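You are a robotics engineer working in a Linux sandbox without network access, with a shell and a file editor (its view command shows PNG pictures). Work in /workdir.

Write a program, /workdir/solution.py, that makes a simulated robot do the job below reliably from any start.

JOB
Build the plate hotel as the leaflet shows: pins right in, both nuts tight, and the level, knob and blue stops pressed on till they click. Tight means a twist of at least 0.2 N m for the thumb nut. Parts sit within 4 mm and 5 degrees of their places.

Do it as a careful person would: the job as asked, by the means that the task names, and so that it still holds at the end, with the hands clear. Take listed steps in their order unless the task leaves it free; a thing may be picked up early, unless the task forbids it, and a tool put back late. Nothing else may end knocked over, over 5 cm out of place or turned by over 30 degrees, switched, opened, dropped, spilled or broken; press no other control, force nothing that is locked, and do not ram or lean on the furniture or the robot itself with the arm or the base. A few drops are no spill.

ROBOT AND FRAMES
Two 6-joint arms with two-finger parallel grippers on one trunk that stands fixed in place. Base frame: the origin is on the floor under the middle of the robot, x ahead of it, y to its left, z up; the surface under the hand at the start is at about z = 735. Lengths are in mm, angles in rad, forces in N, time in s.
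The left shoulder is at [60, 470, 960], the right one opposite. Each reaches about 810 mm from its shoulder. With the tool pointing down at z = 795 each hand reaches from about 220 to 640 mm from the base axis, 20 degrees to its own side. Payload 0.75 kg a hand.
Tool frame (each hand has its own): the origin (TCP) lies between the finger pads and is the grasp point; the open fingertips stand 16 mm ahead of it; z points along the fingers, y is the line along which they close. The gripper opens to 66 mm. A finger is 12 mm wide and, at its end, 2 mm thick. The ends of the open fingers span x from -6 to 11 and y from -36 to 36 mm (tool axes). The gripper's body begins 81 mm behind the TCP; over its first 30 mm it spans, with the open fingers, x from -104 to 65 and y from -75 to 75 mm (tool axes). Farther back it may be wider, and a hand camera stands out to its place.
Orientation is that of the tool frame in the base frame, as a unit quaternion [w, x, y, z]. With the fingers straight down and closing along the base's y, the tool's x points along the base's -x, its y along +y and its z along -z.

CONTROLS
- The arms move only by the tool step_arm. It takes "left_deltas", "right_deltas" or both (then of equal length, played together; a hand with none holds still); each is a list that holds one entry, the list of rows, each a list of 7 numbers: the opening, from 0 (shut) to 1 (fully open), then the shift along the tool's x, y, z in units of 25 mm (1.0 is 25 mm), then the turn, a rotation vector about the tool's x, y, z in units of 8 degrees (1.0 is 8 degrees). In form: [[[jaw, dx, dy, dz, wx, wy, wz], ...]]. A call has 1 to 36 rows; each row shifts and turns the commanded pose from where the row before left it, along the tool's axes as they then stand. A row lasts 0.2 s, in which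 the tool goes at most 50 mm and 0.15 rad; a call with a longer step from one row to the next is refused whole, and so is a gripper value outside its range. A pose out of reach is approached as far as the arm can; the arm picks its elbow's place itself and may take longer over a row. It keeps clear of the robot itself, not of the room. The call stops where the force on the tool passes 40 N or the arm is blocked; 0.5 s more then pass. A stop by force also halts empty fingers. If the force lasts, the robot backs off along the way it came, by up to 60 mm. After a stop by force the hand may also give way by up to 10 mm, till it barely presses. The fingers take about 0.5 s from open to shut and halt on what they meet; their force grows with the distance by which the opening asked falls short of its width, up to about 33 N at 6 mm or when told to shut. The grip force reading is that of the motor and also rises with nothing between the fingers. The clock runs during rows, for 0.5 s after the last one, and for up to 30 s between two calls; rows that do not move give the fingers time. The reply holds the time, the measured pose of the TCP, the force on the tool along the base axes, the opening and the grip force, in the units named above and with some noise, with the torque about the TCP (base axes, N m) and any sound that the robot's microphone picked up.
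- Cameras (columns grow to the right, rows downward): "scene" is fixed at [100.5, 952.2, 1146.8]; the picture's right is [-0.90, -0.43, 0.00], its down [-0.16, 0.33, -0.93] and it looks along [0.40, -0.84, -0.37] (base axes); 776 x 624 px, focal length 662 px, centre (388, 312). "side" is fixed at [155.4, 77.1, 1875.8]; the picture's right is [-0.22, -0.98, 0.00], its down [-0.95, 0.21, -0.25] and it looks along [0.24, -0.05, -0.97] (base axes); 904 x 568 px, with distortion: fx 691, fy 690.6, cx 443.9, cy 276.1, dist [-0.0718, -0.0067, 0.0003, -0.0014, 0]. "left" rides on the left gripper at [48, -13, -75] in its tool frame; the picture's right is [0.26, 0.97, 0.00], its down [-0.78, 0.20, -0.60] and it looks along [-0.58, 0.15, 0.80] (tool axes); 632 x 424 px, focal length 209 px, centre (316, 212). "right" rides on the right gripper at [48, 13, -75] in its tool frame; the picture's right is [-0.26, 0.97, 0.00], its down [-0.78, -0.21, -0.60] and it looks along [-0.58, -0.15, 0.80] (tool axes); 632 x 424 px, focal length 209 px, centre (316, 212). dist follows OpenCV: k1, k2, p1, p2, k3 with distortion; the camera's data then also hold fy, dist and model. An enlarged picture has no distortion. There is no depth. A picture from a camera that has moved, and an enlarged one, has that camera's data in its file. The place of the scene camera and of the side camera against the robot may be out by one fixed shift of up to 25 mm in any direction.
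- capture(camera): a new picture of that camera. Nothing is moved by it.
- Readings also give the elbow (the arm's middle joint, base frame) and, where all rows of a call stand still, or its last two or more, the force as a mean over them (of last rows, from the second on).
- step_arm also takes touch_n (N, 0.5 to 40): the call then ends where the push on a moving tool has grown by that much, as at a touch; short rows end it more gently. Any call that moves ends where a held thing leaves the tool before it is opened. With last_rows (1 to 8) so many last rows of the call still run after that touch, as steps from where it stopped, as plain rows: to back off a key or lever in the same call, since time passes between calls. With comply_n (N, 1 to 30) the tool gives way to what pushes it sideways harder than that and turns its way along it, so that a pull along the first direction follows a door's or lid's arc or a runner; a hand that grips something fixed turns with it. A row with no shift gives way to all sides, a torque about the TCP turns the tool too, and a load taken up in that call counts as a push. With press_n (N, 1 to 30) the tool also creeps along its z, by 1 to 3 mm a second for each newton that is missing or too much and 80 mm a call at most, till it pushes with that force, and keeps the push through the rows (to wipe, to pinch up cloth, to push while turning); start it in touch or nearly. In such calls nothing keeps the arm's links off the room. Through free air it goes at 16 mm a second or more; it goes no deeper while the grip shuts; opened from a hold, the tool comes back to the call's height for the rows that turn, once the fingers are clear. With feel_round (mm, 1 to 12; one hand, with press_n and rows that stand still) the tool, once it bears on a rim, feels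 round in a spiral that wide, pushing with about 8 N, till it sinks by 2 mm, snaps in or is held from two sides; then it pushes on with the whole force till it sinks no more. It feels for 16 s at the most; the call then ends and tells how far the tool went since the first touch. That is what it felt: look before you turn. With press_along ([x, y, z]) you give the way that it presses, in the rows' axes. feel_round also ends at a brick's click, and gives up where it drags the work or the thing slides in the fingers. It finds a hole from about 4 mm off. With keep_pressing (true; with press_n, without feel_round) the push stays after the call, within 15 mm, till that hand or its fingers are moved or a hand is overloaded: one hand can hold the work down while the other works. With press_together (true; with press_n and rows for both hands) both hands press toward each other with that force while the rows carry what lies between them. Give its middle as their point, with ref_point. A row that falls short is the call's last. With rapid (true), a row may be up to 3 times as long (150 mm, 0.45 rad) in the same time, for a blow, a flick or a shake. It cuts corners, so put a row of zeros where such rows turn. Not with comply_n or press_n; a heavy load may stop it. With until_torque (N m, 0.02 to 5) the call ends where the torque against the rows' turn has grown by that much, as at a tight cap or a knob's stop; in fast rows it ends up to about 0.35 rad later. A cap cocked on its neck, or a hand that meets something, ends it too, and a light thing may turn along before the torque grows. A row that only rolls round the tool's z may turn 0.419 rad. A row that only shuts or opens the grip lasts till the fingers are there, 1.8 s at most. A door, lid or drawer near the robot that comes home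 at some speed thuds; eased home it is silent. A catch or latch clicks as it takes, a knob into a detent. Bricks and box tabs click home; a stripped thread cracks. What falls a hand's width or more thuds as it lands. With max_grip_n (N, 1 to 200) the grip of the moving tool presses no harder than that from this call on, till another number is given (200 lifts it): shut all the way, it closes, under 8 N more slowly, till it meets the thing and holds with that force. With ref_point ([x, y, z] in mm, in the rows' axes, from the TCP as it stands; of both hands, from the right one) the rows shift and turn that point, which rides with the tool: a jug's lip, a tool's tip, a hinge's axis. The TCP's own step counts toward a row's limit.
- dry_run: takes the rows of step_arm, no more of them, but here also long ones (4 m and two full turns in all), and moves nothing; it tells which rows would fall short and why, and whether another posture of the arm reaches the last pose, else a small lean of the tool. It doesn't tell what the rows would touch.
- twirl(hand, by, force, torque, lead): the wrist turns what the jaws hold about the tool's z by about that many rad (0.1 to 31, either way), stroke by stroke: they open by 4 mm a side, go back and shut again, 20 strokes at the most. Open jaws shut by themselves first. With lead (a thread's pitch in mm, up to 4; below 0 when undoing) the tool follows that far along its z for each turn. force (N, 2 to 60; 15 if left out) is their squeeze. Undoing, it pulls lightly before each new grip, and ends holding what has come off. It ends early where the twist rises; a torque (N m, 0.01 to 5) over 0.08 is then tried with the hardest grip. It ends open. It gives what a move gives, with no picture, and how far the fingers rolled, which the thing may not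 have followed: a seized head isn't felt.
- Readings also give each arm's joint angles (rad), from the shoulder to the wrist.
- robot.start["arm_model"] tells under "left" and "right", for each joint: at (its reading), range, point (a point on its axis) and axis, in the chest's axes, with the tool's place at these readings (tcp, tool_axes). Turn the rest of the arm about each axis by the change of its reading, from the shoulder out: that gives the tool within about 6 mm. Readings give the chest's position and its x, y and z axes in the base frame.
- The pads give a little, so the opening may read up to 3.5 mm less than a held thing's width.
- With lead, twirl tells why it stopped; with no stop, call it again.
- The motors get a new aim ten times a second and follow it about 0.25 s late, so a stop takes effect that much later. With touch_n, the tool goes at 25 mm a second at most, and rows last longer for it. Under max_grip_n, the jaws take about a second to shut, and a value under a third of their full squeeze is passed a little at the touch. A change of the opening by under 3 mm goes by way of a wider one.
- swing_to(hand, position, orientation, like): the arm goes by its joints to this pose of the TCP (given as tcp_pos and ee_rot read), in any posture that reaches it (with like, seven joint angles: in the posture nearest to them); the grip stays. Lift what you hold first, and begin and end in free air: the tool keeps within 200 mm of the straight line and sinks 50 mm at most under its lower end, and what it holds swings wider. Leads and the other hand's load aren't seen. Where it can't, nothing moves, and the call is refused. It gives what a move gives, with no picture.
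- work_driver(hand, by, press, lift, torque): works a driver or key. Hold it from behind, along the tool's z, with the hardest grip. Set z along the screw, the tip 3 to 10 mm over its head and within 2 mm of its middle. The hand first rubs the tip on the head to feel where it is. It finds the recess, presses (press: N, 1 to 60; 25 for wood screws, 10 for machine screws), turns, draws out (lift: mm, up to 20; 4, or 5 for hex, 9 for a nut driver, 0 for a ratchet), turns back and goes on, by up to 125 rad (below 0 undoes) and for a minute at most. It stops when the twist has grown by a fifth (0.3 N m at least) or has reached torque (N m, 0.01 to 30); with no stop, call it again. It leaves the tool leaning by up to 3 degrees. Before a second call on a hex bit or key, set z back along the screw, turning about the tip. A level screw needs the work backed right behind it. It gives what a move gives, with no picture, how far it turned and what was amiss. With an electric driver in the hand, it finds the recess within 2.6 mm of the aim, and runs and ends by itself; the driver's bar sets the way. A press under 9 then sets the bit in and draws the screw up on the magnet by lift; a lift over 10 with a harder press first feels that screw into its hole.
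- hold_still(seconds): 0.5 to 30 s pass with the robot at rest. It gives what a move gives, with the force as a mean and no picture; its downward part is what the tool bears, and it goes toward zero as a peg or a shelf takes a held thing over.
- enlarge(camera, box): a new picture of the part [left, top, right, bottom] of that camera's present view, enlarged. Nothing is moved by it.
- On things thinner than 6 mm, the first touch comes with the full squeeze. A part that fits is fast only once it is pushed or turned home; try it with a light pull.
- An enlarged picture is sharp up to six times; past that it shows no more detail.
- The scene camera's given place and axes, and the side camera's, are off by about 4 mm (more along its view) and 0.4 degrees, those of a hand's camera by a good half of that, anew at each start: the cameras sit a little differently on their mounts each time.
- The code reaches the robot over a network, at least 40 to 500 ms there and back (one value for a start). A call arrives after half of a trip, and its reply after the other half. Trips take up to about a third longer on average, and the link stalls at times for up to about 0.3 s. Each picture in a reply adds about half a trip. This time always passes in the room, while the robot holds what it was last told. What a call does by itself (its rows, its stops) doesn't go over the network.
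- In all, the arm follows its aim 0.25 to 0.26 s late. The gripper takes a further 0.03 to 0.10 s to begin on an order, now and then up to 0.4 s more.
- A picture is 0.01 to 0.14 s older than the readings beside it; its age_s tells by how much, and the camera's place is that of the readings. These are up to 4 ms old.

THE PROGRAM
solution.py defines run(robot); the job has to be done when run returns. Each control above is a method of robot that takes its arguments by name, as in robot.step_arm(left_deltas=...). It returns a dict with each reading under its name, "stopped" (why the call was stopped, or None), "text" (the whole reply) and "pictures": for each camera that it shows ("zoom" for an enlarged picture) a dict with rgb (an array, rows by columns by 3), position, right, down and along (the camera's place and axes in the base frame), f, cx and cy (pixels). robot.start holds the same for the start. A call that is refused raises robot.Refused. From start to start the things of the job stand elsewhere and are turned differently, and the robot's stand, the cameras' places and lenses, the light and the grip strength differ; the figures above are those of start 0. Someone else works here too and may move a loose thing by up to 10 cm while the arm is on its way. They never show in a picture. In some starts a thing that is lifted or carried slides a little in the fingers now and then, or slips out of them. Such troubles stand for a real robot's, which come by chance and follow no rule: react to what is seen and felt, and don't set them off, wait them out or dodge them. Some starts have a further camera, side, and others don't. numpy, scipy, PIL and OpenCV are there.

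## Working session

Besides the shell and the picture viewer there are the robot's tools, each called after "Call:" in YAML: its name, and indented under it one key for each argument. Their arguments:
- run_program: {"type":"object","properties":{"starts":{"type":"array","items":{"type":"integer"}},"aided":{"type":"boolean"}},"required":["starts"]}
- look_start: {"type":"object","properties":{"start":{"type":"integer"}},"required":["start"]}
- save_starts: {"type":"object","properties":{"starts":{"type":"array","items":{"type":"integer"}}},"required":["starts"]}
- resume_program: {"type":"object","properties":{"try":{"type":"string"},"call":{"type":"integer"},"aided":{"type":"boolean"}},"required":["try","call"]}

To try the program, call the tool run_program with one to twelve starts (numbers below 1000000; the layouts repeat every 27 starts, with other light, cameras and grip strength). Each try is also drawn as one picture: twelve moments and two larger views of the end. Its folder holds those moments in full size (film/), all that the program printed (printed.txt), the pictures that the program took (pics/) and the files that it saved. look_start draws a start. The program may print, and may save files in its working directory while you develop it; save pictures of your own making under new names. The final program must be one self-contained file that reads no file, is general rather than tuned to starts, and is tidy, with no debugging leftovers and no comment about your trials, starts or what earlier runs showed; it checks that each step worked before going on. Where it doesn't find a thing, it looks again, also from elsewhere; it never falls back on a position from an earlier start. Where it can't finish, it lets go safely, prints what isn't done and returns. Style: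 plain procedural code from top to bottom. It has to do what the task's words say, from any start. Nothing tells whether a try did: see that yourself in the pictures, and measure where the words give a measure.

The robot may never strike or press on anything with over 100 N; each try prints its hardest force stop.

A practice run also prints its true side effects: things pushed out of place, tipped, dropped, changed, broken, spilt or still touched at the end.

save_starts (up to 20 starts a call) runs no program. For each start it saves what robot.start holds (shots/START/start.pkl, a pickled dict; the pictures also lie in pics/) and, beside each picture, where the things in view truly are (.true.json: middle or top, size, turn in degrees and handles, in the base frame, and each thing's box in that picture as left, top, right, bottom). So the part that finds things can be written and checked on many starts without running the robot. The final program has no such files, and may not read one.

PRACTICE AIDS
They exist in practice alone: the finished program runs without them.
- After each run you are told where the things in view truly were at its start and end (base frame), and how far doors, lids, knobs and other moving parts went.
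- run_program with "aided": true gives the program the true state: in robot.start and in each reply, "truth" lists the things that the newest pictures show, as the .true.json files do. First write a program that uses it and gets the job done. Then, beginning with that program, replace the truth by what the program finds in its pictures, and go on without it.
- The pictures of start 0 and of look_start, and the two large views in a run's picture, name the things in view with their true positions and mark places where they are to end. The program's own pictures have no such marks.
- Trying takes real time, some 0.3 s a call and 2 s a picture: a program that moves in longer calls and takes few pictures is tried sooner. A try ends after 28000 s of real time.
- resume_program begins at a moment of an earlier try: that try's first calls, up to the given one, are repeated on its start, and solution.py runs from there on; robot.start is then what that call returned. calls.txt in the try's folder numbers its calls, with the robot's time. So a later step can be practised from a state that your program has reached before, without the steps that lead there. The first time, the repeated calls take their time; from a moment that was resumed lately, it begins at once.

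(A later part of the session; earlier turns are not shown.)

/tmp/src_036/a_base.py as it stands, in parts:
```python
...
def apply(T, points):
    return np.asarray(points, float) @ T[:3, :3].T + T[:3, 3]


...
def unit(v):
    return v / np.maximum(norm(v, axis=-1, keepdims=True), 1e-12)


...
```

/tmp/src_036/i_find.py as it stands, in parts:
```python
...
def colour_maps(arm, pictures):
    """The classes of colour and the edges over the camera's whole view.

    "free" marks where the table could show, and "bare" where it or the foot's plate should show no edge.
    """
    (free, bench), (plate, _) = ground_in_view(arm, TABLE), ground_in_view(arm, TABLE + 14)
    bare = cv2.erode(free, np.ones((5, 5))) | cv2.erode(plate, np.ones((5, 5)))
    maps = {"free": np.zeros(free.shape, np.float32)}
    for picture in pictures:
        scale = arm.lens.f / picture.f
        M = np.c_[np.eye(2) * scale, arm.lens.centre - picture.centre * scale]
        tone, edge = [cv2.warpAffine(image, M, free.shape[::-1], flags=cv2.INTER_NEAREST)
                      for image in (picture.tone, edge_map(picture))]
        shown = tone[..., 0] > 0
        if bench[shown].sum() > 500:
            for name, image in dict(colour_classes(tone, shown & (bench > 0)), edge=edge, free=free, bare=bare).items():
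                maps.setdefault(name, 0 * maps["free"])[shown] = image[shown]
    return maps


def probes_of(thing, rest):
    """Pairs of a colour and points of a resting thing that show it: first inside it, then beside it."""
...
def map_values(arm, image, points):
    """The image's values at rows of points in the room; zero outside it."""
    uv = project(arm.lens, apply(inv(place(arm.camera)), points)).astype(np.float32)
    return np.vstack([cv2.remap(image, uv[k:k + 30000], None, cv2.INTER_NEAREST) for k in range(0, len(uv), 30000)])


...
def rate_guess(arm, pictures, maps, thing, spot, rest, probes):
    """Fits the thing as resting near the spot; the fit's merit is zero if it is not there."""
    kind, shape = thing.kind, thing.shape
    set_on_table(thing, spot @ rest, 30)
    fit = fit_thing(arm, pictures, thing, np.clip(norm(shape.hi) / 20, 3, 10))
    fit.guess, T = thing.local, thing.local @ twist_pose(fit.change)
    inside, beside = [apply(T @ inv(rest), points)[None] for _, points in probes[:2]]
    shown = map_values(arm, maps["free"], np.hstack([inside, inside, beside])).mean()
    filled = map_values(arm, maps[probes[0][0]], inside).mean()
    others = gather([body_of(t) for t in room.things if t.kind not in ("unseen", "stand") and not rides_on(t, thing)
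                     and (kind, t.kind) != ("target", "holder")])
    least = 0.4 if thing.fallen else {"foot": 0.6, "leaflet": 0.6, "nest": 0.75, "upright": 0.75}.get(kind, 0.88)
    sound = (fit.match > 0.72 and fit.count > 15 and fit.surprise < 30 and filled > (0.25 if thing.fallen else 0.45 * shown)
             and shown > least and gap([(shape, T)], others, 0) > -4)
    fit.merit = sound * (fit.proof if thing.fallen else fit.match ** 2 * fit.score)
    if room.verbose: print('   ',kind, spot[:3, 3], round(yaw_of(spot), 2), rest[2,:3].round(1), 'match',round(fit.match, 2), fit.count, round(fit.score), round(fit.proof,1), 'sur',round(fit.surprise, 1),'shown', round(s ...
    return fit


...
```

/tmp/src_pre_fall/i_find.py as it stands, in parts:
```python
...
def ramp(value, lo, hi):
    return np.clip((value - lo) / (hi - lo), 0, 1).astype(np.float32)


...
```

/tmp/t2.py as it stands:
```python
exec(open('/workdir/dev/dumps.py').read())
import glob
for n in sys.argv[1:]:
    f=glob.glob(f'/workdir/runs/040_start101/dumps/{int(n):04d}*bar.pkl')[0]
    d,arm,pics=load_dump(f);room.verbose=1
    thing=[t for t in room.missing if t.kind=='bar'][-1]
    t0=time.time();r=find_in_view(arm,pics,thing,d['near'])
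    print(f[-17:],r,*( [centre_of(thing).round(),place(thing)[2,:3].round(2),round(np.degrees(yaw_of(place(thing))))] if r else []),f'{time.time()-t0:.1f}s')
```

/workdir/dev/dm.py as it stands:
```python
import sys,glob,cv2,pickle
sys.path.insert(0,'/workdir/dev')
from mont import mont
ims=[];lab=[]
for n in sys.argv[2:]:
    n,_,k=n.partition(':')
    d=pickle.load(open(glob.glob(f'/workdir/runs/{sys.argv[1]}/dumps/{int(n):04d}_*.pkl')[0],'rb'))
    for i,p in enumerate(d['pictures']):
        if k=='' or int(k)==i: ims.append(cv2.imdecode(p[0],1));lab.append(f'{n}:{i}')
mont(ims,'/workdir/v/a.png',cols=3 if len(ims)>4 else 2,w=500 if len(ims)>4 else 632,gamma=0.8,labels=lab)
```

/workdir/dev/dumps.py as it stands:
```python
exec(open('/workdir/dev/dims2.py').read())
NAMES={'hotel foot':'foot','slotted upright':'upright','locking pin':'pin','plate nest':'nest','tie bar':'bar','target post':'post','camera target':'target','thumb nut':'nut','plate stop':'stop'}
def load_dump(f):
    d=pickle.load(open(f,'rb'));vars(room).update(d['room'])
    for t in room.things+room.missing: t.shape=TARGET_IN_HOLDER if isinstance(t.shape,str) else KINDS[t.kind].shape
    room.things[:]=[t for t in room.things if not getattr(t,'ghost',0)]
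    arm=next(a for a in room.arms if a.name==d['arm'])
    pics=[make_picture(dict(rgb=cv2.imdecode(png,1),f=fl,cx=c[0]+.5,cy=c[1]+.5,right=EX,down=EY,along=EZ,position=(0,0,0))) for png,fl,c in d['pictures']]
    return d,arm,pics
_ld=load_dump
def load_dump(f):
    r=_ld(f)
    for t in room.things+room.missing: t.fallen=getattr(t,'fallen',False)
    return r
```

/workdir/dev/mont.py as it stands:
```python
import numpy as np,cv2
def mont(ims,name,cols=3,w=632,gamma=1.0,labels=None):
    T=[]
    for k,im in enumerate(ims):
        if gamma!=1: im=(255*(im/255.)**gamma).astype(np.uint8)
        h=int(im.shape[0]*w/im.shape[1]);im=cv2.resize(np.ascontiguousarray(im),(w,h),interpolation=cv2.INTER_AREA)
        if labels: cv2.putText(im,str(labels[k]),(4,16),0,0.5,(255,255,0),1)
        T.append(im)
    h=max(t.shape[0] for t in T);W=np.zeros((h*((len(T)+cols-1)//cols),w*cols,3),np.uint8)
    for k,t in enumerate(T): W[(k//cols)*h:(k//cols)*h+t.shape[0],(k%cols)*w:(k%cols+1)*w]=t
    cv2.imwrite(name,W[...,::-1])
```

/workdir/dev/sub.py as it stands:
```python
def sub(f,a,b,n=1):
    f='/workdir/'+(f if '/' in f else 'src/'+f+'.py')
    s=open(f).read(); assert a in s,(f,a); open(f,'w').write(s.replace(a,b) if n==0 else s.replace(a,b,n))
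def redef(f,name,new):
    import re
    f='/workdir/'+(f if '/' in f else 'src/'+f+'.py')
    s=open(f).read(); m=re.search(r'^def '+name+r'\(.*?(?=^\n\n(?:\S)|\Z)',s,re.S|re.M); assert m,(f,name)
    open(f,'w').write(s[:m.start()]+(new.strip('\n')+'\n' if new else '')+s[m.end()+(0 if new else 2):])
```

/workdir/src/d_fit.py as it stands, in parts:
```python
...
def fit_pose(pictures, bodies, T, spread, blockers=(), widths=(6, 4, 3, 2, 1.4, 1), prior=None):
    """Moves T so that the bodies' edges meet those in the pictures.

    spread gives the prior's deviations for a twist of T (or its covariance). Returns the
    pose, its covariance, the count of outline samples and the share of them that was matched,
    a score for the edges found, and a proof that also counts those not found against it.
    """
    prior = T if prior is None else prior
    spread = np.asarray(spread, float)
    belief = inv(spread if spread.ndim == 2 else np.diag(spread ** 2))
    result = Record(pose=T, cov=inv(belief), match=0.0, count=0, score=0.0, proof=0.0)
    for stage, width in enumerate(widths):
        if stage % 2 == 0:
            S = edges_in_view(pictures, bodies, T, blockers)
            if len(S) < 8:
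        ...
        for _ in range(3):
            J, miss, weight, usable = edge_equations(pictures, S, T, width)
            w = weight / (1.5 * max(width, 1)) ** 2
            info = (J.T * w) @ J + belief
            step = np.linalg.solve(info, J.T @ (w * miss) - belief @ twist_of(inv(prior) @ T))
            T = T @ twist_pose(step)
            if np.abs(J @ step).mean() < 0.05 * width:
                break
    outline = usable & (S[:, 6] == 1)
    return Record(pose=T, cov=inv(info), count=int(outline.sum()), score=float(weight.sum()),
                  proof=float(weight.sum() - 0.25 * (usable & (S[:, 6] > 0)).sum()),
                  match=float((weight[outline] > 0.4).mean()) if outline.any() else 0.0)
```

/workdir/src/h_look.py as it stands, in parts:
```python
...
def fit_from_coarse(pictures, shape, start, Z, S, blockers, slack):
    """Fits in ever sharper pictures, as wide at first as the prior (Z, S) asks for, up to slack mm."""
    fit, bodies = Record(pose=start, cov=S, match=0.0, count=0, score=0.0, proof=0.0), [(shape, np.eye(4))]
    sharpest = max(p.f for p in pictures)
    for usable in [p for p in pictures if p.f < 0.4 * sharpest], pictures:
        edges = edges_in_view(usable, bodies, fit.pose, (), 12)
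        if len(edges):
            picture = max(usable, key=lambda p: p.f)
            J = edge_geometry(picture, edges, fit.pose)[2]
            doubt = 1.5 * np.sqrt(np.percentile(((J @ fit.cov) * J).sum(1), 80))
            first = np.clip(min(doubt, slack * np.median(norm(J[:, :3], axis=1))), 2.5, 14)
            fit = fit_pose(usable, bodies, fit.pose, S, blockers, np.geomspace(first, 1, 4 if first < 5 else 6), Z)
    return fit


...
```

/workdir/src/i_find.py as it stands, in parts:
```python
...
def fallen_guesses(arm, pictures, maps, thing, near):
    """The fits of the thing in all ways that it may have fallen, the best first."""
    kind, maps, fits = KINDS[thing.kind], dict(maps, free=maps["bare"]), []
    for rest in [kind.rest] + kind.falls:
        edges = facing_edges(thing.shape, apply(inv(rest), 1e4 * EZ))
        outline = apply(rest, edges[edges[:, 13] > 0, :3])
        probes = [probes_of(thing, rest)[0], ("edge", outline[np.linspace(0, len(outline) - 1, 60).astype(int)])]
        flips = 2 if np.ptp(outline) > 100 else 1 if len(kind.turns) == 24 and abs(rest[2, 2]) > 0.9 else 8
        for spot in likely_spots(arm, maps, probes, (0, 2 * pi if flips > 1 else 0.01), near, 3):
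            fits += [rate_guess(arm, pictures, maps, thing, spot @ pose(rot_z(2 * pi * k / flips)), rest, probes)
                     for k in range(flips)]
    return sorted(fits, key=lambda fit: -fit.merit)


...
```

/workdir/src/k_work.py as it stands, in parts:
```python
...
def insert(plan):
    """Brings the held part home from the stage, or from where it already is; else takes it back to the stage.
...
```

```bash
cd /workdir; time python dev/t_fall.py upright,bar,nest > /tmp/base_fall.txt 2>&1; cut -c1-150 /tmp/base_fall.txt | sed -E 's/\. +/ /g; s/\[ +/[/g' | awk '{print}' | head -90
```

```text
upright 0.0 at [481 313 790.] 0.9s FOUND [477 314 745.] tilt 90 | err [3 -1 -2.] true tilt 90
upright 0.1 at [481 313 790.] 1.0s FOUND [476 299 746.] tilt 89 | err [2 -16 -1.] true tilt 90
upright 1.0 at [484 -325 791.] 1.0s FOUND [482 -325 747.] tilt 90 | err [-1 -3 -0.] true tilt 90
upright 1.1 at [484 -325 791.] 1.0s FOUND [483 -324 747.] tilt 90 | err [-0 -2 -0.] true tilt 90
upright 2.0 at [521 253 846.] 1.0s FOUND [497 285 745.] tilt 90 | err [5 1 -2.] true tilt 90
upright 2.1 at [521 253 846.] 1.1s FOUND [497 284 745.] tilt 90 | err [5 0 -2.] true tilt 90
upright 3.0 at [476 -377 793.] 0.9s FOUND [475 -377 746.] tilt 90 | err [0 -2 -1.] true tilt 90
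upright 3.1 at [476 -377 793.] 0.9s -- true [475.0, -375.0, 747.0] tilt 90 inview [True, True]
upright 4.0 at [490 252 793.] 1.0s FOUND [487 253 745.] tilt 89 | err [-2 -5 -2.] true tilt 90
upright 4.1 at [490 252 793.] 1.0s FOUND [487 252 746.] tilt 90 | err [-2 -6 -1.] true tilt 90
upright 5.0 at [522 -331 792.] 1.0s FOUND [522 -332 746.] tilt 90 | err [-9 -8 -1.] true tilt 90
upright 5.1 at [522 -331 792.] 1.0s FOUND [523 -331 746.] tilt 90 | err [-8 -7 -1.] true tilt 90
upright 6.0 at [532 232 850.] 1.1s FOUND [508 261 745.] tilt 90 | err [17 -3 -2.] true tilt 90
upright 6.1 at [532 232 850.] 1.1s FOUND [508 260 745.] tilt 90 | err [17 -4 -2.] true tilt 90
upright 7.0 at [485 -337 793.] 1.0s FOUND [486 -338 746.] tilt 90 | err [6 -6 -1.] true tilt 90
upright 7.1 at [485 -337 793.] 1.0s FOUND [485 -337 746.] tilt 90 | err [5 -5 -1.] true tilt 90
upright 8.0 at [502 -287 922.] 1.1s FOUND [463 -330 745.] tilt 90 | err [-9 -5 -2.] true tilt 90
upright 8.1 at [502 -287 922.] 1.0s FOUND [464 -330 747.] tilt 89 | err [-8 -5 -0.] true tilt 90
upright 9.0 at [549 183 878.] 1.2s FOUND [557 245 747.] tilt 91 | err [3 -2 0.] true tilt 90
upright 9.1 at [549 183 878.] 1.0s FOUND [557 246 747.] tilt 90 | err [3 -1 -0.] true tilt 90
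upright 10.0 at [472 -325 794.] 1.0s FOUND [470 -326 745.] tilt 90 | err [2 -3 -2.] true tilt 90
upright 10.1 at [472 -325 794.] 1.0s FOUND [470 -326 746.] tilt 90 | err [2 -3 -1.] true tilt 90
bar 0.0 at [448 29 997.] 3.0s FOUND [366 49 760.] tilt 1 | err [1 -1 -0.] true tilt 0
bar 0.1 at [448 29 997.] 2.6s FOUND [366 50 760.] tilt 1 | err [1 -0 0.] true tilt 0
bar 1.0 at [354 -103 842.] 3.0s FOUND [280 -33 746.] tilt 1 | err [2 2 0.] true tilt 0
bar 1.1 at [354 -103 842.] 2.1s FOUND [280 -32 746.] tilt 1 | err [2 3 -0.] true tilt 0
bar 2.0 at [469 -13 1015.] 2.6s FOUND [381 -2 759.] tilt 1 | err [-5 -5 -1.] true tilt 0
bar 2.1 at [469 -13 1015.] 2.1s FOUND [394 4 760.] tilt 90 | err [8 1 0.] true tilt 0
bar 3.0 at [485 -460 852.] 1.8s FOUND [613 -645 761.] tilt 67 | err [102 -191 17.] true tilt 130
bar 3.1 at [485 -460 852.] 1.5s FOUND [513 -468 744.] tilt 3 | err [2 -14 0.] true tilt 130
bar 4.0 at [261 -46 796.] 2.6s FOUND [262 -50 747.] tilt 0 | err [-6 -3 1.] true tilt 0
bar 4.1 at [261 -46 796.] 2.3s FOUND [262 -50 747.] tilt 0 | err [-6 -3 1.] true tilt 0
bar 5.0 at [265 -15 789.] 2.5s FOUND [268 -17 747.] tilt 0 | err [3 -2 1.] true tilt 0
bar 5.1 at [265 -15 789.] 2.1s FOUND [268 -17 745.] tilt 0 | err [3 -2 -1.] true tilt 0
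nest 0.0 at [387 166 906.] 1.3s FOUND [395 278 780.] tilt 5 | err [4 0 2.] true tilt 6
nest 0.1 at [387 166 906.] 1.1s -- true [338.0, 230.0, 755.0] tilt 0 inview [True, False]
nest 1.0 at [289 -432 800.] 1.0s FOUND [292 -431 756.] tilt 1 | err [-0 -1 1.] true tilt 0
nest 1.1 at [289 -432 800.] 1.0s FOUND [291 -431 757.] tilt 1 | err [-1 -1 2.] true tilt 0
nest 2.0 at [350 -269 801.] 1.5s FOUND [292 -430 758.] tilt 1 | err [-0 -0 3.] true tilt 0
nest 2.1 at [350 -269 801.] 1.3s FOUND [292 -430 758.] tilt 1 | err [0 -0 3.] true tilt 0
nest 3.0 at [371 125 907.] 1.3s FOUND [351 211 755.] tilt 3 | err [5 -1 0.] true tilt 0
nest 3.1 at [371 125 907.] 1.0s FOUND [351 211 756.] tilt 1 | err [5 -1 1.] true tilt 0
nest 4.0 at [378 -378 840.] 0.8s FOUND [388 -413 763.] tilt 4 | err [-4 -2 1.] true tilt 5
nest 4.1 at [378 -378 840.] 0.9s FOUND [391 -414 764.] tilt 5 | err [-1 -3 2.] true tilt 5
nest 5.0 at [445 288 889.] 1.0s FOUND [392 381 757.] tilt 1 | err [8 0 2.] true tilt 0
nest 5.1 at [445 288 889.] 0.9s FOUND [391 381 757.] tilt 1 | err [7 -0 2.] true tilt 0
nest 6.0 at [415 -90 921.] 1.3s FOUND [392 -134 763.] tilt 4 | err [2 -1 1.] true tilt 5
nest 6.1 at [415 -90 921.] 1.2s FOUND [392 -134 763.] tilt 5 | err [2 -1 1.] true tilt 5
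nest 7.0 at [420 349 824.] 0.9s FOUND [406 395 761.] tilt 4 | err [0 -6 1.] true tilt 3
nest 7.1 at [420 349 824.] 0.8s FOUND [406 395 761.] tilt 3 | err [0 -6 1.] true tilt 3
nest 8.0 at [366 -469 800.] 1.0s FOUND [368 -471 757.] tilt 0 | err [-11 -6 2.] true tilt 0
nest 8.1 at [366 -469 800.] 1.0s FOUND [368 -471 757.] tilt 1 | err [-11 -6 2.] true tilt 0
nest 9.0 at [357 95 992.] 1.2s FOUND [362 146 756.] tilt 1 | err [-4 -6 1.] true tilt 0
nest 9.1 at [357 95 992.] 1.1s FOUND [362 146 757.] tilt 0 | err [-4 -6 2.] true tilt 0
nest 10.0 at [334 -274 802.] 1.2s FOUND [334 -274 758.] tilt 0 | err [-9 -6 3.] true tilt 0
nest 10.1 at [334 -274 802.] 1.2s FOUND [334 -273 757.] tilt 1 | err [-9 -5 2.] true tilt 0
nest 11.0 at [435 341 837.] 0.9s FOUND [423 391 764.] tilt 5 | err [19 1 2.] true tilt 5
nest 11.1 at [435 341 837.] 0.9s FOUND [423 391 765.] tilt 4 | err [19 1 3.] true tilt 5
nest 12.0 at [391 -459 874.] 1.0s FOUND [392 -477 757.] tilt 1 | err [2 -2 2.] true tilt 0
nest 12.1 at [391 -459 874.] 1.0s FOUND [392 -478 757.] tilt 1 | err [2 -3 2.] true tilt 0
nest 13.0 at [381 118 976.] 1.2s FOUND [398 179 756.] tilt 2 | err [15 -0 1.] true tilt 0
nest 13.1 at [381 118 976.] 1.0s FOUND [398 179 756.] tilt 0 | err [15 -0 1.] true tilt 0
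nest 14.0 at [361 -187 942.] 1.3s FOUND [356 -245 757.] tilt 3 | err [8 -1 2.] true tilt 0
nest 14.1 at [361 -187 942.] 1.0s FOUND [366 -243 757.] tilt 1 | err [18 1 2.] true tilt 0
nest 15.0 at [407 26 849.] 1.4s FOUND [408 10 763.] tilt 5 | err [-7 -3 1.] true tilt 5
nest 15.1 at [407 26 849.] 1.1s FOUND [408 10 763.] tilt 5 | err [-7 -3 1.] true tilt 5
nest 16.0 at [326 -306 801.] 1.1s FOUND [326 -307 757.] tilt 0 | err [-9 -3 2.] true tilt 0
nest 16.1 at [326 -306 801.] 1.1s FOUND [325 -307 758.] tilt 1 | err [-10 -3 3.] true tilt 0
nest 17.0 at [394 239 904.] 1.0s FOUND [385 337 759.] tilt 3 | err [-4 -2 4.] true tilt 0
nest 17.1 at [394 239 904.] 0.9s FOUND [385 337 756.] tilt 1 | err [-4 -2 1.] true tilt 0
nest 18.0 at [331 -503 789.] 0.9s FOUND [325 -513 757.] tilt 0 | err [-10 -4 2.] true tilt 0
nest 18.1 at [331 -503 789.] 0.9s FOUND [325 -513 758.] tilt 1 | err [-10 -4 3.] true tilt 0
nest 19.0 at [373 348 813.] 1.1s FOUND [350 376 756.] tilt 1 | err [3 -1 1.] true tilt 0
nest 19.1 at [373 348 813.] 0.7s FOUND [350 376 756.] tilt 1 | err [3 -1 1.] true tilt 0
nest 20.0 at [378 -143 896.] 1.5s FOUND [369 -257 762.] tilt 5 | err [1 -4 0.] true tilt 5
nest 20.1 at [378 -143 896.] 1.2s FOUND [368 -256 763.] tilt 5 | err [0 -3 1.] true tilt 5
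nest 21.0 at [400 43 946.] 1.5s FOUND [379 86 764.] tilt 5 | err [2 -2 2.] true tilt 5
nest 21.1 at [400 43 946.] 1.1s -- true [377.0, 88.0, 762.0] tilt 5 inview [True, False]
nest 22.0 at [342 -446 784.] 1.1s FOUND [296 -442 756.] tilt 1 | err [-0 -3 1.] true tilt 0
nest 22.1 at [342 -446 784.] 1.0s FOUND [295 -442 756.] tilt 1 | err [-1 -3 1.] true tilt 0
real	1m43.076s
user	1m59.173s
sys	0m1.176s
```

```bash
cd /workdir; cat > /tmp/e1.py <<'E'
exec(open('/workdir/dev/sub.py').read())
sub('i_find','''    fit.merit = sound * (fit.proof if thing.fallen else fit.match ** 2 * fit.score)
''','''    apart = 1 - map_values(arm, maps["clutter"], beside).mean()
    fit.merit = sound * (fit.proof * ramp(apart, 0.55, 0.8) if thing.fallen else fit.match ** 2 * fit.score)
''')
sub('i_find',"'filled',round(filled,2),sound)","'filled',round(filled,2),'apart',round(apart,2),sound)")
sub('i_find','''                maps.setdefault(name, 0 * maps["free"])[shown] = image[shown]
    return maps''','''                maps.setdefault(name, 0 * maps["free"])[shown] = image[shown]
    return dict(maps, clutter=maps["free"] * maps.get("solid", 0))''')
sub('i_find','''    "free" marks where the table could show, and "bare" where it or the foot's plate should show no edge.
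''','''    "free" marks where the table could show, "clutter" where it does not though it could,
    and "bare" where it or the foot's plate should show no edge.
''')
E
python /tmp/e1.py; grep -n "beside" src/i_find.py
```

```text
81:    """Pairs of a colour and points of a resting thing that show it: first inside it, then beside it."""
92:    beside = points[(depth > margin) & (depth < 1.5 * margin) & low & ~covered]
93:    probes = [(COLOURS.get(kind, "solid"), inside[:40]), ("table", beside[:40])]
146:    inside, beside = [apply(T @ inv(rest), points)[None] for _, points in probes[:2]]
147:    shown = map_values(arm, maps["free"], np.hstack([inside, inside, beside])).mean()
154:    apart = 1 - map_values(arm, maps["clutter"], beside).mean()
```

```bash
cd /workdir; cat > /tmp/e1.py <<'E'
exec(open('/workdir/dev/sub.py').read())
sub('i_find','''    apart = 1 - map_values(arm, maps["clutter"], beside).mean()
''','''    apart = 1 - map_values(arm, 1 - maps["clear"], around).mean()
''')
sub('i_find','''    inside, beside = [apply(T @ inv(rest), points)[None] for _, points in probes[:2]]
''','''    inside, beside, around = [apply(T @ inv(rest), probes[k][1])[None] for k in (0, 1, -1)]
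''')
sub('i_find','''    return dict(maps, clutter=maps["free"] * maps.get("solid", 0))''','''    return dict(maps, clear=1 - maps["free"] * maps.get("solid", 0))''')
sub('i_find','''    "free" marks where the table could show, "clutter" where it does not though it could,
    and "bare" where it or the foot's plate should show no edge.
''','''    "free" marks where the table could show, "clear" where nothing unknown covers it,
    and "bare" where it or the foot's plate should show no edge.
''')
sub('i_find','''        probes = [probes_of(thing, rest)[0], ("edge", outline[np.linspace(0, len(outline) - 1, 60).astype(int)])]
''','''        inside, (_, beside) = probes_of(thing, rest)
        probes = [inside, ("edge", outline[np.linspace(0, len(outline) - 1, 60).astype(int)]), ("clear", beside)]
''')
E
python /tmp/e1.py; cat > dev/cmp_fall.py <<'E'
import sys,re
def rd(f):
    d={}
    for l in open(f):
        m=re.match(r'(\w+ \d+\.\d) ',l)
        if m:
            e=re.search(r'FOUND \[(.*?)\] tilt (\d+)',l)
            d[m.group(1)]=([float(x) for x in e.group(1).split()],int(e.group(2))) if e else None,l.strip()
    return d
a,b=rd(sys.argv[1]),rd(sys.argv[2]);same=0
for k in b:
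    if k not in a: continue
    x,y=a[k][0],b[k][0]
    if (x is None)!=(y is None) or (x and (max(abs(p-q) for p,q in zip(x[0],y[0]))>4 or abs(x[1]-y[1])>10)):
        print(k,x,'->',re.sub(r'.*?\ds ','',b[k][1]))
    else: same+=1
print('same',same)
E
python /tmp/t2.py 446 449 452 469 484 487 490 496 | grep pkl | cut -c1-170; (python dev/t_fall.py upright,bar,nest > /tmp/new_fall.txt 2>&1 &  (mv src /tmp/src_new_ 2>/dev/null; true) >/dev/null; wait) ; ls -d src /tmp/src_new_ 2>&1
```

```text
0446_find_bar.pkl True [ 501. -613.  767.] [ 0.06  0.76 -0.65] 176 2.3s
0449_find_bar.pkl True [ 529. -356.  745.] [-0.    0.77 -0.64] -45 0.9s
0452_find_bar.pkl True [ 530. -358.  743.] [-0.    0.77 -0.63] -45 1.2s
0469_find_bar.pkl True [ 538. -343.  748.] [-0.01  1.   -0.05] 133 1.0s
0484_find_bar.pkl True [ 546. -311.  709.] [-0.14  0.77 -0.62] -40 2.6s
0487_find_bar.pkl True [ 619. -660.  712.] [ 0.05  0.79 -0.61] 178 2.0s
0490_find_bar.pkl True [ 194. -255.  742.] [ 0.   -0.01  1.  ] 90 2.8s
0496_find_bar.pkl True [ 539. -344.  748.] [0.01 1.   0.01] 133 3.2s
ls: cannot access 'src': No such file or directory
/tmp/src_new_
```

```bash
cd /workdir; mv /tmp/src_new_ src; ls src | wc -l; grep -c clear src/i_find.py; python /tmp/t2.py 446 490 | grep -v False$ | cut -c1-170; python dev/dm.py 040_start101 446 490
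```

```text
14
5
    bar [ 531.31 -357.18  735.  ] -0.78 [0. 0. 1.] match 0.75 124 67 30.1 sur 14.4 shown 1.0 filled 0.49 apart 0.95 True
    bar [ 531.31 -357.18  735.  ] 2.36 [0. 0. 1.] match 0.76 123 67 31.0 sur 14.4 shown 1.0 filled 0.47 apart 0.95 True
    bar [ 524.   -364.52  735.  ] -0.78 [0. 1. 0.] match 0.83 69 68 51.1 sur 3.6 shown 1.0 filled 0.99 apart 0.97 True
    bar [ 507.2  -634.43  735.  ] -3.09 [ 0.   0.8 -0.6] match 0.86 117 123 88.6 sur 8.8 shown 0.89 filled 0.92 apart 0.75 True
    bar [ 524.07 -360.23  735.  ] 2.36 [ 0.   0.8 -0.6] match 0.76 119 96 65.8 sur 19.0 shown 1.0 filled 0.48 apart 0.93 True
    bar [ 680.15 -634.43  735.  ] 3.08 [ 0.   0.8 -0.6] match 0.88 91 78 55.4 sur 3.4 shown 0.96 filled 0.98 apart 0.54 True
0446_find_bar.pkl True [ 501. -613.  767.] [ 0.06  0.76 -0.65] 176 2.2s
    bar [ 195.94 -254.23  735.  ] 1.54 [0. 0. 1.] match 0.74 97 103 71.7 sur 0.2 shown 0.81 filled 0.98 apart 0.82 True
    bar [ 195.94 -254.23  735.  ] -1.6 [0. 0. 1.] match 0.72 98 102 70.7 sur 0.2 shown 0.79 filled 0.95 apart 0.8 True
    bar [ 336.82 -636.1   735.  ] 3.08 [ 0.   0.8 -0.6] match 0.82 119 113 83.1 sur 13.2 shown 0.99 filled 1.0 apart 0.48 True
    bar [ 260.89 -640.32  735.  ] -3.09 [ 0.   0.8 -0.6] match 0.8 116 106 76.6 sur 13.4 shown 0.96 filled 1.0 apart 0.68 True
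    bar [ 387.44 -640.32  735.  ] 3.08 [ 0.   0.8 -0.6] match 0.88 78 78 58.0 sur 8.2 shown 0.77 filled 1.0 apart 0.6 True
0490_find_bar.pkl True [ 194. -255.  742.] [ 0.   -0.01  1.  ] 90 2.9s
```

View /workdir/v/a.png

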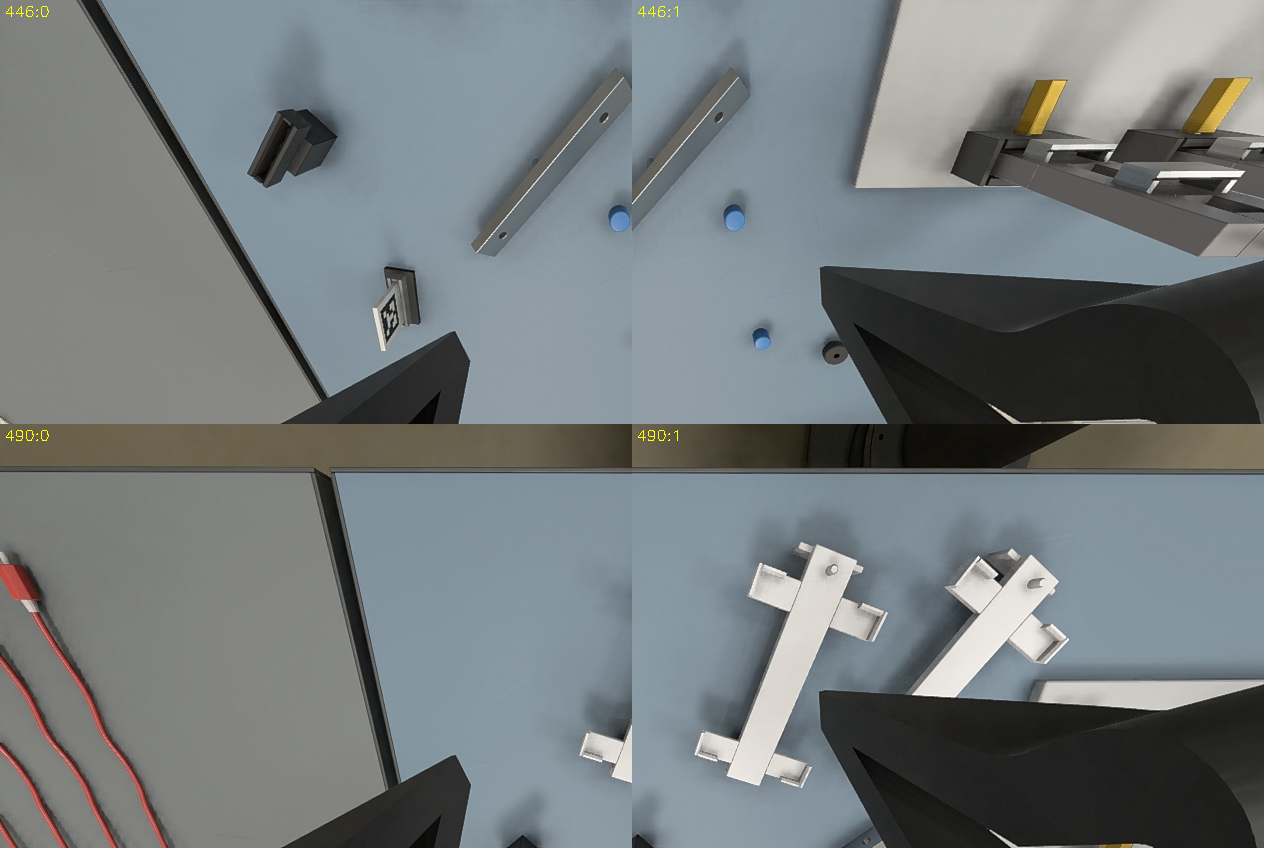

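```bash
cd /workdir; cp /tmp/src_036/i_find.py src/i_find.py; cat > /tmp/e1.py <<'E'
exec(open('/workdir/dev/sub.py').read())
sub('d_fit','''    outline = usable & (S[:, 6] == 1)
    return Record(pose=T, cov=inv(info), count=int(outline.sum()), score=float(weight.sum()),
''','''    outline = usable & (S[:, 6] == 1)
    normals = unit(J[outline, :3] @ T[:2, :3].T)
    shares = np.linalg.eigvals(inv(normals.T @ normals + np.eye(2)) @ (normals.T * (weight[outline] > 0.4)) @ normals)
    return Record(pose=T, cov=inv(info), count=int(outline.sum()), score=float(weight.sum()), weakest=shares.real.min(),
''')
sub('d_fit','''    pose, its covariance, the count of outline samples and the share of them that was matched,
    a score for the edges found, and a proof that also counts those not found against it.
''','''    pose, its covariance, the count of outline samples, the share of them that was matched (in all,
    and in the weakest direction), a score for the edges found, and a proof that also counts
    those not found against it.
''')
sub('d_fit','''match=0.0, count=0, score=0.0, proof=0.0)''','''match=0.0, weakest=0.0, count=0, score=0.0, proof=0.0)''')
sub('h_look','''Record(pose=start, cov=S, match=0.0, count=0, score=0.0, proof=0.0)''','''Record(pose=start, cov=S, match=0.0, weakest=0.0, count=0, score=0.0, proof=0.0)''')
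sub('i_find',"'filled',round(filled,2),sound)","'filled',round(filled,2),'weakest',round(fit.weakest,2),sound)")
E
python /tmp/e1.py; python /tmp/t2.py 446 449 452 469 484 487 490 496 | grep -v False$ | cut -c1-170 | sed -E 's/ +/ /g'
```

```text
 bar [ 524. -364.52 735. ] -0.78 [0. 1. 0.] match 0.83 69 68 51.1 sur 3.6 shown 1.0 filled 0.99 weakest 0.19 True
 bar [ 637.97 -634.43 735. ] 3.08 [ 0. 0.8 -0.6] match 0.75 101 107 77.4 sur 2.7 shown 1.0 filled 1.0 weakest 0.0 True
 bar [ 570.47 -634.43 735. ] 3.08 [ 0. 0.8 -0.6] match 0.88 111 117 84.3 sur 1.8 shown 1.0 filled 1.0 weakest 0.0 True
 bar [ 515.64 -634.43 735. ] 3.08 [ 0. 0.8 -0.6] match 0.85 120 126 90.7 sur 9.3 shown 0.93 filled 0.98 weakest 0.0 True
0446_find_bar.pkl True [ 507. -613. 767.] [ 0.08 0.76 -0.65] 175 2.1s
 bar [ 531.31 -352.98 735. ] -0.78 [0. 0. 1.] match 0.82 115 93 58.4 sur 0.7 shown 1.0 filled 0.64 weakest 0.22 True
 bar [ 531.31 -352.98 735. ] 2.36 [0. 0. 1.] match 0.82 114 93 59.6 sur 0.6 shown 1.0 filled 0.57 weakest 0.19 True
 bar [ 524. -364.52 735. ] -0.78 [0. 1. 0.] match 0.73 110 90 62.4 sur 2.6 shown 1.0 filled 0.66 weakest 0.14 True
 bar [ 524. -364.52 735. ] 2.36 [0. 1. 0.] match 0.76 113 107 74.5 sur 3.2 shown 1.0 filled 0.57 weakest 0.14 True
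 bar [ 528.29 -356.02 735. ] -0.78 [ 0. 0.8 -0.6] match 0.96 109 103 75.6 sur 0.3 shown 1.0 filled 0.58 weakest 0.76 True
 bar [ 528.29 -356.02 735. ] 2.36 [ 0. 0.8 -0.6] match 0.81 108 77 49.9 sur 21.8 shown 1.0 filled 0.6 weakest 0.26 True
0449_find_bar.pkl True [ 529. -356. 745.] [-0. 0.77 -0.64] -45 0.8s
 bar [ 534.39 -353.67 735. ] -0.78 [0. 0. 1.] match 0.75 173 150 99.3 sur 1.3 shown 0.97 filled 0.95 weakest 0.04 True
 bar [ 534.39 -353.67 735. ] 2.36 [0. 0. 1.] match 0.74 171 148 97.5 sur 1.4 shown 0.98 filled 0.98 weakest 0.02 True
 bar [ 492.38 -307.45 735. ] 2.31 [0. 0. 1.] match 0.75 126 98 62.1 sur 0.6 shown 0.64 filled 0.62 weakest 0.13 True
 bar [ 492.38 -307.45 735. ] -0.83 [0. 0. 1.] match 0.75 126 99 63.6 sur 0.6 shown 0.59 filled 0.51 weakest 0.18 True
 bar [ 492.63 -306.88 735. ] -0.83 [0. 1. 0.] match 0.85 124 80 49.4 sur 5.0 shown 0.76 filled 0.75 weakest 0.07 True
 bar [ 530.61 -357.47 735. ] -0.78 [ 0. 0.8 -0.6] match 0.98 146 155 118.8 sur 0.3 shown 0.95 filled 0.95 weakest 0.8 True
 bar [ 492.65 -319.5 735. ] -0.78 [ 0. 0.8 -0.6] match 0.87 106 103 76.8 sur 0.3 shown 0.66 filled 0.62 weakest 0.02 True
0452_find_bar.pkl True [ 530. -358. 743.] [-0. 0.77 -0.63] -45 1.1s
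 bar [ 537.46 -342.54 735. ] 2.31 [0. 1. 0.] match 0.91 158 110 70.1 sur 0.5 shown 1.0 filled 1.0 weakest 0.34 True
0469_find_bar.pkl True [ 538. -343. 748.] [-0.01 1. -0.05] 133 0.7s
 bar [ 535.15 -340.63 735. ] -0.78 [ 0. 0.8 -0.6] match 0.88 134 147 108.6 sur 21.8 shown 1.0 filled 1.0 weakest 0.11 True
 bar [ 535.15 -340.63 735. ] 2.36 [ 0. 0.8 -0.6] match 0.84 128 125 93.1 sur 17.0 shown 1.0 filled 0.37 weakest 0.26 True
0484_find_bar.pkl True [ 546. -311. 709.] [-0.14 0.77 -0.62] -40 2.1s
 bar [ 686.72 -648.79 735. ] -0.01 [0. 1. 0.] match 0.81 141 131 95.9 sur 26.5 shown 1.0 filled 1.0 weakest 0.02 True
 bar [ 737.32 -648.79 735. ] -0.01 [0. 1. 0.] match 0.86 122 122 91.4 sur 25.5 shown 1.0 filled 1.0 weakest 0.05 True
 bar [ 737.32 -648.79 735. ] 3.13 [0. 1. 0.] match 0.87 123 134 98.6 sur 24.9 shown 1.0 filled 1.0 weakest 0.06 True
 bar [ 636.11 -648.79 735. ] 0.0 [0. 1. 0.] match 0.81 102 93 67.6 sur 28.0 shown 0.59 filled 0.52 weakest 0.04 True
 bar [ 716.47 -640.32 735. ] 3.08 [ 0. 0.8 -0.6] match 0.88 129 130 97.3 sur 1.5 shown 1.0 filled 1.0 weakest 0.11 True
 bar [ 767.09 -640.32 735. ] 3.08 [ 0. 0.8 -0.6] match 0.85 117 116 86.7 sur 1.8 shown 0.96 filled 1.0 weakest 0.11 True
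 bar [ 653.2 -640.32 735. ] -3.09 [ 0. 0.8 -0.6] match 0.9 123 124 92.8 sur 19.0 shown 1.0 filled 1.0 weakest 0.02 True
0487_find_bar.pkl True [ 730. -635. 751.] [ 0.05 0.92 -0.38] 178 1.8s
 bar [ 195.94 -254.23 735. ] 1.54 [0. 0. 1.] match 0.74 97 103 71.7 sur 0.2 shown 0.81 filled 0.98 weakest 0.28 True
 bar [ 195.94 -254.23 735. ] -1.6 [0. 0. 1.] match 0.72 98 102 70.7 sur 0.2 shown 0.79 filled 0.95 weakest 0.25 True
 bar [ 328.25 -648.79 735. ] 0.0 [0. 1. 0.] match 0.88 120 118 88.0 sur 21.6 shown 0.99 filled 1.0 weakest 0.11 True
 bar [ 328.25 -648.79 735. ] 3.14 [0. 1. 0.] match 0.87 125 115 77.8 sur 22.9 shown 1.0 filled 1.0 weakest 0.06 True
 bar [ 273.42 -648.79 735. ] 0.0 [0. 1. 0.] match 0.8 115 105 75.8 sur 23.7 shown 0.91 filled 0.92 weakest 0.0 True
 bar [ 294.64 -640.32 735. ] -3.09 [ 0. 0.8 -0.6] match 0.88 130 127 94.8 sur 21.2 shown 1.0 filled 1.0 weakest 0.15 True
 bar [ 349.48 -636.1 735. ] -3.09 [ 0. 0.8 -0.6] match 0.89 105 108 81.5 sur 12.2 shown 0.9 filled 1.0 weakest 0.01 True
 bar [ 193.4 -361.91 735. ] -1.55 [ 0. 0.8 -0.6] match 0.77 77 49 30.2 sur 0.2 shown 0.83 filled 1.0 weakest 0.0 True
0490_find_bar.pkl True [ 290. -655. 710.] [-0.01 0.89 -0.46] -180 2.3s
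 bar [ 518.02 -648.79 735. ] 0.0 [0. 1. 0.] match 0.79 123 113 82.2 sur 28.5 shown 1.0 filled 1.0 weakest 0.02 True
 bar [ 539.11 -340.92 735. ] 2.31 [0. 1. 0.] match 0.9 119 122 92.1 sur 0.0 shown 0.93 filled 0.8 weakest 0.55 True
 bar [ 467.42 -648.79 735. ] -0.01 [0. 1. 0.] match 0.86 128 127 95.5 sur 29.1 shown 1.0 filled 1.0 weakest 0.03 True
 bar [ 492.9 -636.1 735. ] 3.08 [ 0. 0.8 -0.6] match 0.8 130 117 84.6 sur 19.9 shown 1.0 filled 1.0 weakest 0.0 True
 bar [ 551.96 -640.32 735. ] 3.08 [ 0. 0.8 -0.6] match 0.87 111 108 79.9 sur 14.8 shown 0.96 filled 1.0 weakest 0.04 True
0496_find_bar.pkl True [ 481. -641. 761.] [-0.02 0.92 0.4 ] -1 2.6s
```

```bash
cd /workdir; K=upright,bar,nest,pin,nut,knob,stop,post,level,target; timeout 280 python dev/t_fall.py pin,nut,knob > /tmp/b1.txt 2>&1 & timeout 280 python dev/t_fall.py stop,post,level,target > /tmp/b2.txt 2>&1; wait; cat /tmp/b1.txt /tmp/b2.txt >> /tmp/base_fall.txt; cat > /tmp/e1.py <<'E'
exec(open('/workdir/dev/sub.py').read())
sub('i_find','''    fit.merit = sound * (fit.proof if thing.fallen else fit.match ** 2 * fit.score)''','''    fit.merit = sound * (fit.proof * (fit.weakest > 0.3) if thing.fallen else fit.match ** 2 * fit.score)''')
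E
python /tmp/e1.py; timeout 280 python dev/t_fall.py upright,bar,nest,pin,nut > /tmp/n1.txt 2>&1 & timeout 280 python dev/t_fall.py knob,stop,post,level,target > /tmp/n2.txt 2>&1; wait; cat /tmp/n1.txt /tmp/n2.txt > /tmp/new_fall.txt; wc -l /tmp/base_fall.txt /tmp/new_fall.txt; python dev/cmp_fall.py /tmp/base_fall.txt /tmp/new_fall.txt | cut -c1-170
```

```text
  222 /tmp/base_fall.txt
  222 /tmp/new_fall.txt
  444 total
bar 2.1 ([394.0, 4.0, 760.0], 90) -> -- true [386.0, 3.0, 760.0] tilt 0 inview [False, True]
bar 3.0 ([613.0, -645.0, 761.0], 67) -> FOUND [ 474. -316.  737.] tilt 2 | err [-37. 138.  -7.] true tilt 130
bar 3.1 ([513.0, -468.0, 744.0], 3) -> -- true [511.0, -454.0, 744.0] tilt 130 inview [True, True]
same 219
```

```bash
cd /workdir; python dev/t_fall.py bar 3 | cut -c1-170 | sed -E 's/ +/ /g' | grep -E "^bar| (4[6-9]|5[0-4])[0-9.]* -4"
```

```text
bar 3.0 at [ 485. -460. 852.] 1.8s FOUND [ 474. -316. 737.] tilt 2 | err [-37. 138. -7.] true tilt 130
 bar [ 520.99 -457.82 735. ] 0.88 [0. 0. 1.] match 0.79 126 95 59.1 sur 0.5 shown 0.74 filled 0.79 weakest 0.2 True
 bar [ 520.99 -457.82 735. ] -2.26 [0. 0. 1.] match 0.8 124 93 59.6 sur 0.6 shown 0.74 filled 0.7 weakest 0.19 True
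 bar [ 517.74 -440.11 735. ] -2.32 [0. 1. 0.] match 0.49 138 92 57.1 sur 42.4 shown 0.94 filled 0.92 weakest 0.12 False
 bar [ 517.74 -440.11 735. ] 0.82 [0. 1. 0.] match 0.59 119 93 60.0 sur 7.3 shown 0.71 filled 0.47 weakest 0.01 False
 bar [ 484. -478.07 735. ] -2.32 [0. 1. 0.] match 0.12 145 60 24.0 sur 16.6 shown 0.92 filled 0.96 weakest 0.0 False
 bar [ 484. -478.07 735. ] 0.82 [0. 1. 0.] match 0.4 121 82 48.7 sur 12.5 shown 1.0 filled 0.4 weakest 0.0 False
bar 3.1 at [ 485. -460. 852.] 1.6s -- true [511.0, -454.0, 744.0] tilt 130 inview [True, True]
```

```bash
cd /workdir; python dev/t_fall.py bar 3 | cut -c1-120 | sed -E 's/ +/ /g' | awk 'NR%2==1 || /^bar/'; python - <<'E'
import pickle,sys,cv2
sys.path.insert(0,'/workdir/dev')
from mont import mont
c=pickle.load(open('/workdir/data/cases.pkl','rb'))['bar'][3]
ims=[cv2.imdecode(p[0],1) for f in c['files'] for p in pickle.load(open('/workdir/'+f,'rb'))['pictures']]
mont(ims,'/workdir/v/a.png',cols=2,w=500,gamma=0.8)
E
```

```text
 bar [ 474.77 -310.77 735. ] -1.66 [0. 0. 1.] match 0.76 93 59 29.4 sur 1.3 shown 1.0 filled 0.9 weakest 0.43 True
 bar [ 495.78 -382.2 735. ] -1.66 [0. 0. 1.] match 0.55 96 47 17.2 sur 1.3 shown 1.0 filled 0.72 weakest 0.33 Fals
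 bar [ 613.42 -655.29 735. ] -3.09 [0. 0. 1.] match 0.39 122 75 38.4 sur 6.4 shown 0.86 filled 1.0 weakest 0.01 Fal
 bar [ 623.17 -655.2 735. ] 0.0 [0. 1. 0.] match 0.86 134 132 98.2 sur 27.3 shown 0.99 filled 1.0 weakest 0.01 Tru
 bar [ 475.57 -309.38 735. ] 1.54 [0. 1. 0.] match 0.37 150 77 33.0 sur 1.6 shown 0.98 filled 0.26 weakest 0.32 Fal
 bar [ 678. -655.2 735. ] -0.01 [0. 1. 0.] match 0.81 112 105 76.6 sur 26.9 shown 0.81 filled 0.82 weakest 0.04 Tru
 bar [ 627.48 -642.53 735. ] 3.08 [ 0. 0.8 -0.6] match 0.84 146 131 94.1 sur 6.7 shown 1.0 filled 1.0 weakest 0.0
 bar [ 576.86 -642.53 735. ] 3.08 [ 0. 0.8 -0.6] match 0.78 104 91 64.7 sur 1.9 shown 0.65 filled 1.0 weakest 0.0
 bar [ 678.1 -642.53 735. ] 3.08 [ 0. 0.8 -0.6] match 0.83 93 87 63.9 sur 9.1 shown 0.81 filled 0.8 weakest 0.0 
bar 3.0 at [ 485. -460. 852.] 1.9s FOUND [ 474. -316. 737.] tilt 2 | err [-37. 138. -7.] true tilt 130
 bar [ 474.77 -310.77 735. ] 1.48 [0. 0. 1.] match 0.51 135 57 19.6 sur 2.2 shown 0.73 filled 0.7 weakest 0.25 Fals
 bar [ 520.99 -457.82 735. ] -2.26 [0. 0. 1.] match 0.8 124 93 59.6 sur 0.6 shown 0.74 filled 0.7 weakest 0.19 True
 bar [ 558.8 -651.09 735. ] -0.28 [0. 0. 1.] match 0.71 51 52 34.9 sur 2.1 shown 0.22 filled 0.95 weakest 0.24 Fal
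 bar [ 517.74 -440.11 735. ] 0.82 [0. 1. 0.] match 0.59 119 93 60.0 sur 7.3 shown 0.71 filled 0.47 weakest 0.01 Fal
 bar [ 479.78 -313.6 735. ] -1.6 [0. 1. 0.] match 0.49 90 36 13.2 sur 0.3 shown 0.49 filled 0.21 weakest 0.27 Fals
 bar [ 484. -478.07 735. ] 0.82 [0. 1. 0.] match 0.4 121 82 48.7 sur 12.5 shown 1.0 filled 0.4 weakest 0.0 False
 bar [ 475.62 -334.59 735. ] -1.6 [ 0. 0.8 -0.6] match 0.8 97 98 73.6 sur 50.1 shown 0.62 filled 0.55 weakest 0.4
 bar [ 551.55 -634.1 735. ] -0.06 [ 0. 0.8 -0.6] match 0.36 74 42 23.4 sur 0.2 shown 0.48 filled 0.66 weakest 0.
 bar [ 602.17 -638.32 735. ] -0.06 [ 0. 0.8 -0.6] match 0.37 73 43 24.4 sur 0.2 shown 0.53 filled 0.32 weakest 0.
bar 3.1 at [ 485. -460. 852.] 1.5s -- true [511.0, -454.0, 744.0] tilt 130 inview [True, True]
```

View /workdir/v/a.png

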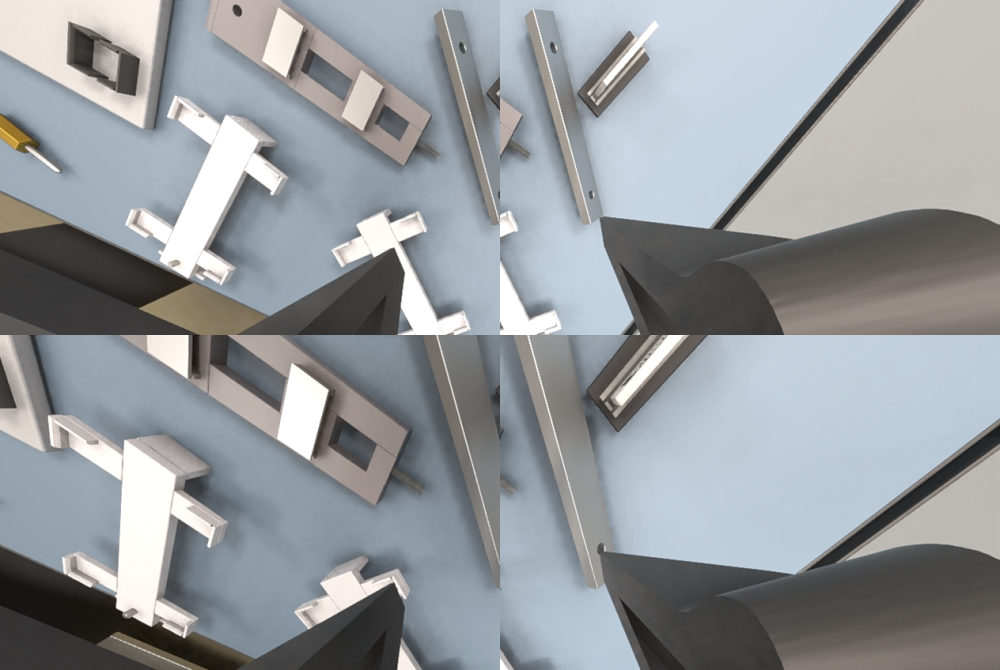

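```bash
cd /workdir; cat > /tmp/e1.py <<'E'
exec(open('/workdir/dev/sub.py').read())
sub('i_find','''(0, 2 * pi if flips > 1 else 0.01), near, 3):''','''(0, 2 * pi if flips > 1 else 0.01), near, 8 if flips == 2 else 3):''')
E
python /tmp/e1.py; python dev/t_fall.py bar,upright,nest > /tmp/n1.txt 2>&1 &  python /tmp/t2.py 446 449 452 469 472 475 478 481 484 487 490 496 | grep pkl; wait;  python dev/cmp_fall.py /tmp/base_fall.txt /tmp/n1.txt | cut -c1-170
```

```text
0446_find_bar.pkl False 2.6s
0449_find_bar.pkl True [ 529. -356.  745.] [-0.    0.77 -0.64] -45 0.8s
0452_find_bar.pkl True [ 530. -358.  743.] [-0.    0.77 -0.63] -45 1.3s
0469_find_bar.pkl True [ 538. -343.  748.] [-0.01  1.   -0.05] 133 0.8s
0472_find_bar.pkl True [ 538. -343.  748.] [ 0.  1. -0.] 133 1.0s
0475_find_bar.pkl True [ 539. -342.  748.] [ 0.01  1.   -0.  ] 134 1.1s
0478_find_bar.pkl True [ 539. -344.  748.] [-0.01  1.    0.01] 133 3.2s
0481_find_bar.pkl True [ 539. -344.  748.] [-0.01  1.    0.  ] 133 1.6s
0484_find_bar.pkl True [ 539. -343.  747.] [0. 1. 0.] 134 2.8s
0487_find_bar.pkl False 2.4s
0490_find_bar.pkl True [ 193. -289.  745.] [ 0.04  0.81 -0.59] -89 3.8s
0496_find_bar.pkl True [ 539. -344.  748.] [0.01 1.   0.01] 134 3.7s
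bar 2.1 ([394.0, 4.0, 760.0], 90) -> -- true [386.0, 3.0, 760.0] tilt 0 inview [False, True]
bar 3.0 ([613.0, -645.0, 761.0], 67) -> FOUND [ 474. -316.  737.] tilt 2 | err [-37. 138.  -7.] true tilt 130
bar 3.1 ([513.0, -468.0, 744.0], 3) -> -- true [511.0, -454.0, 744.0] tilt 130 inview [True, True]
same 77
```

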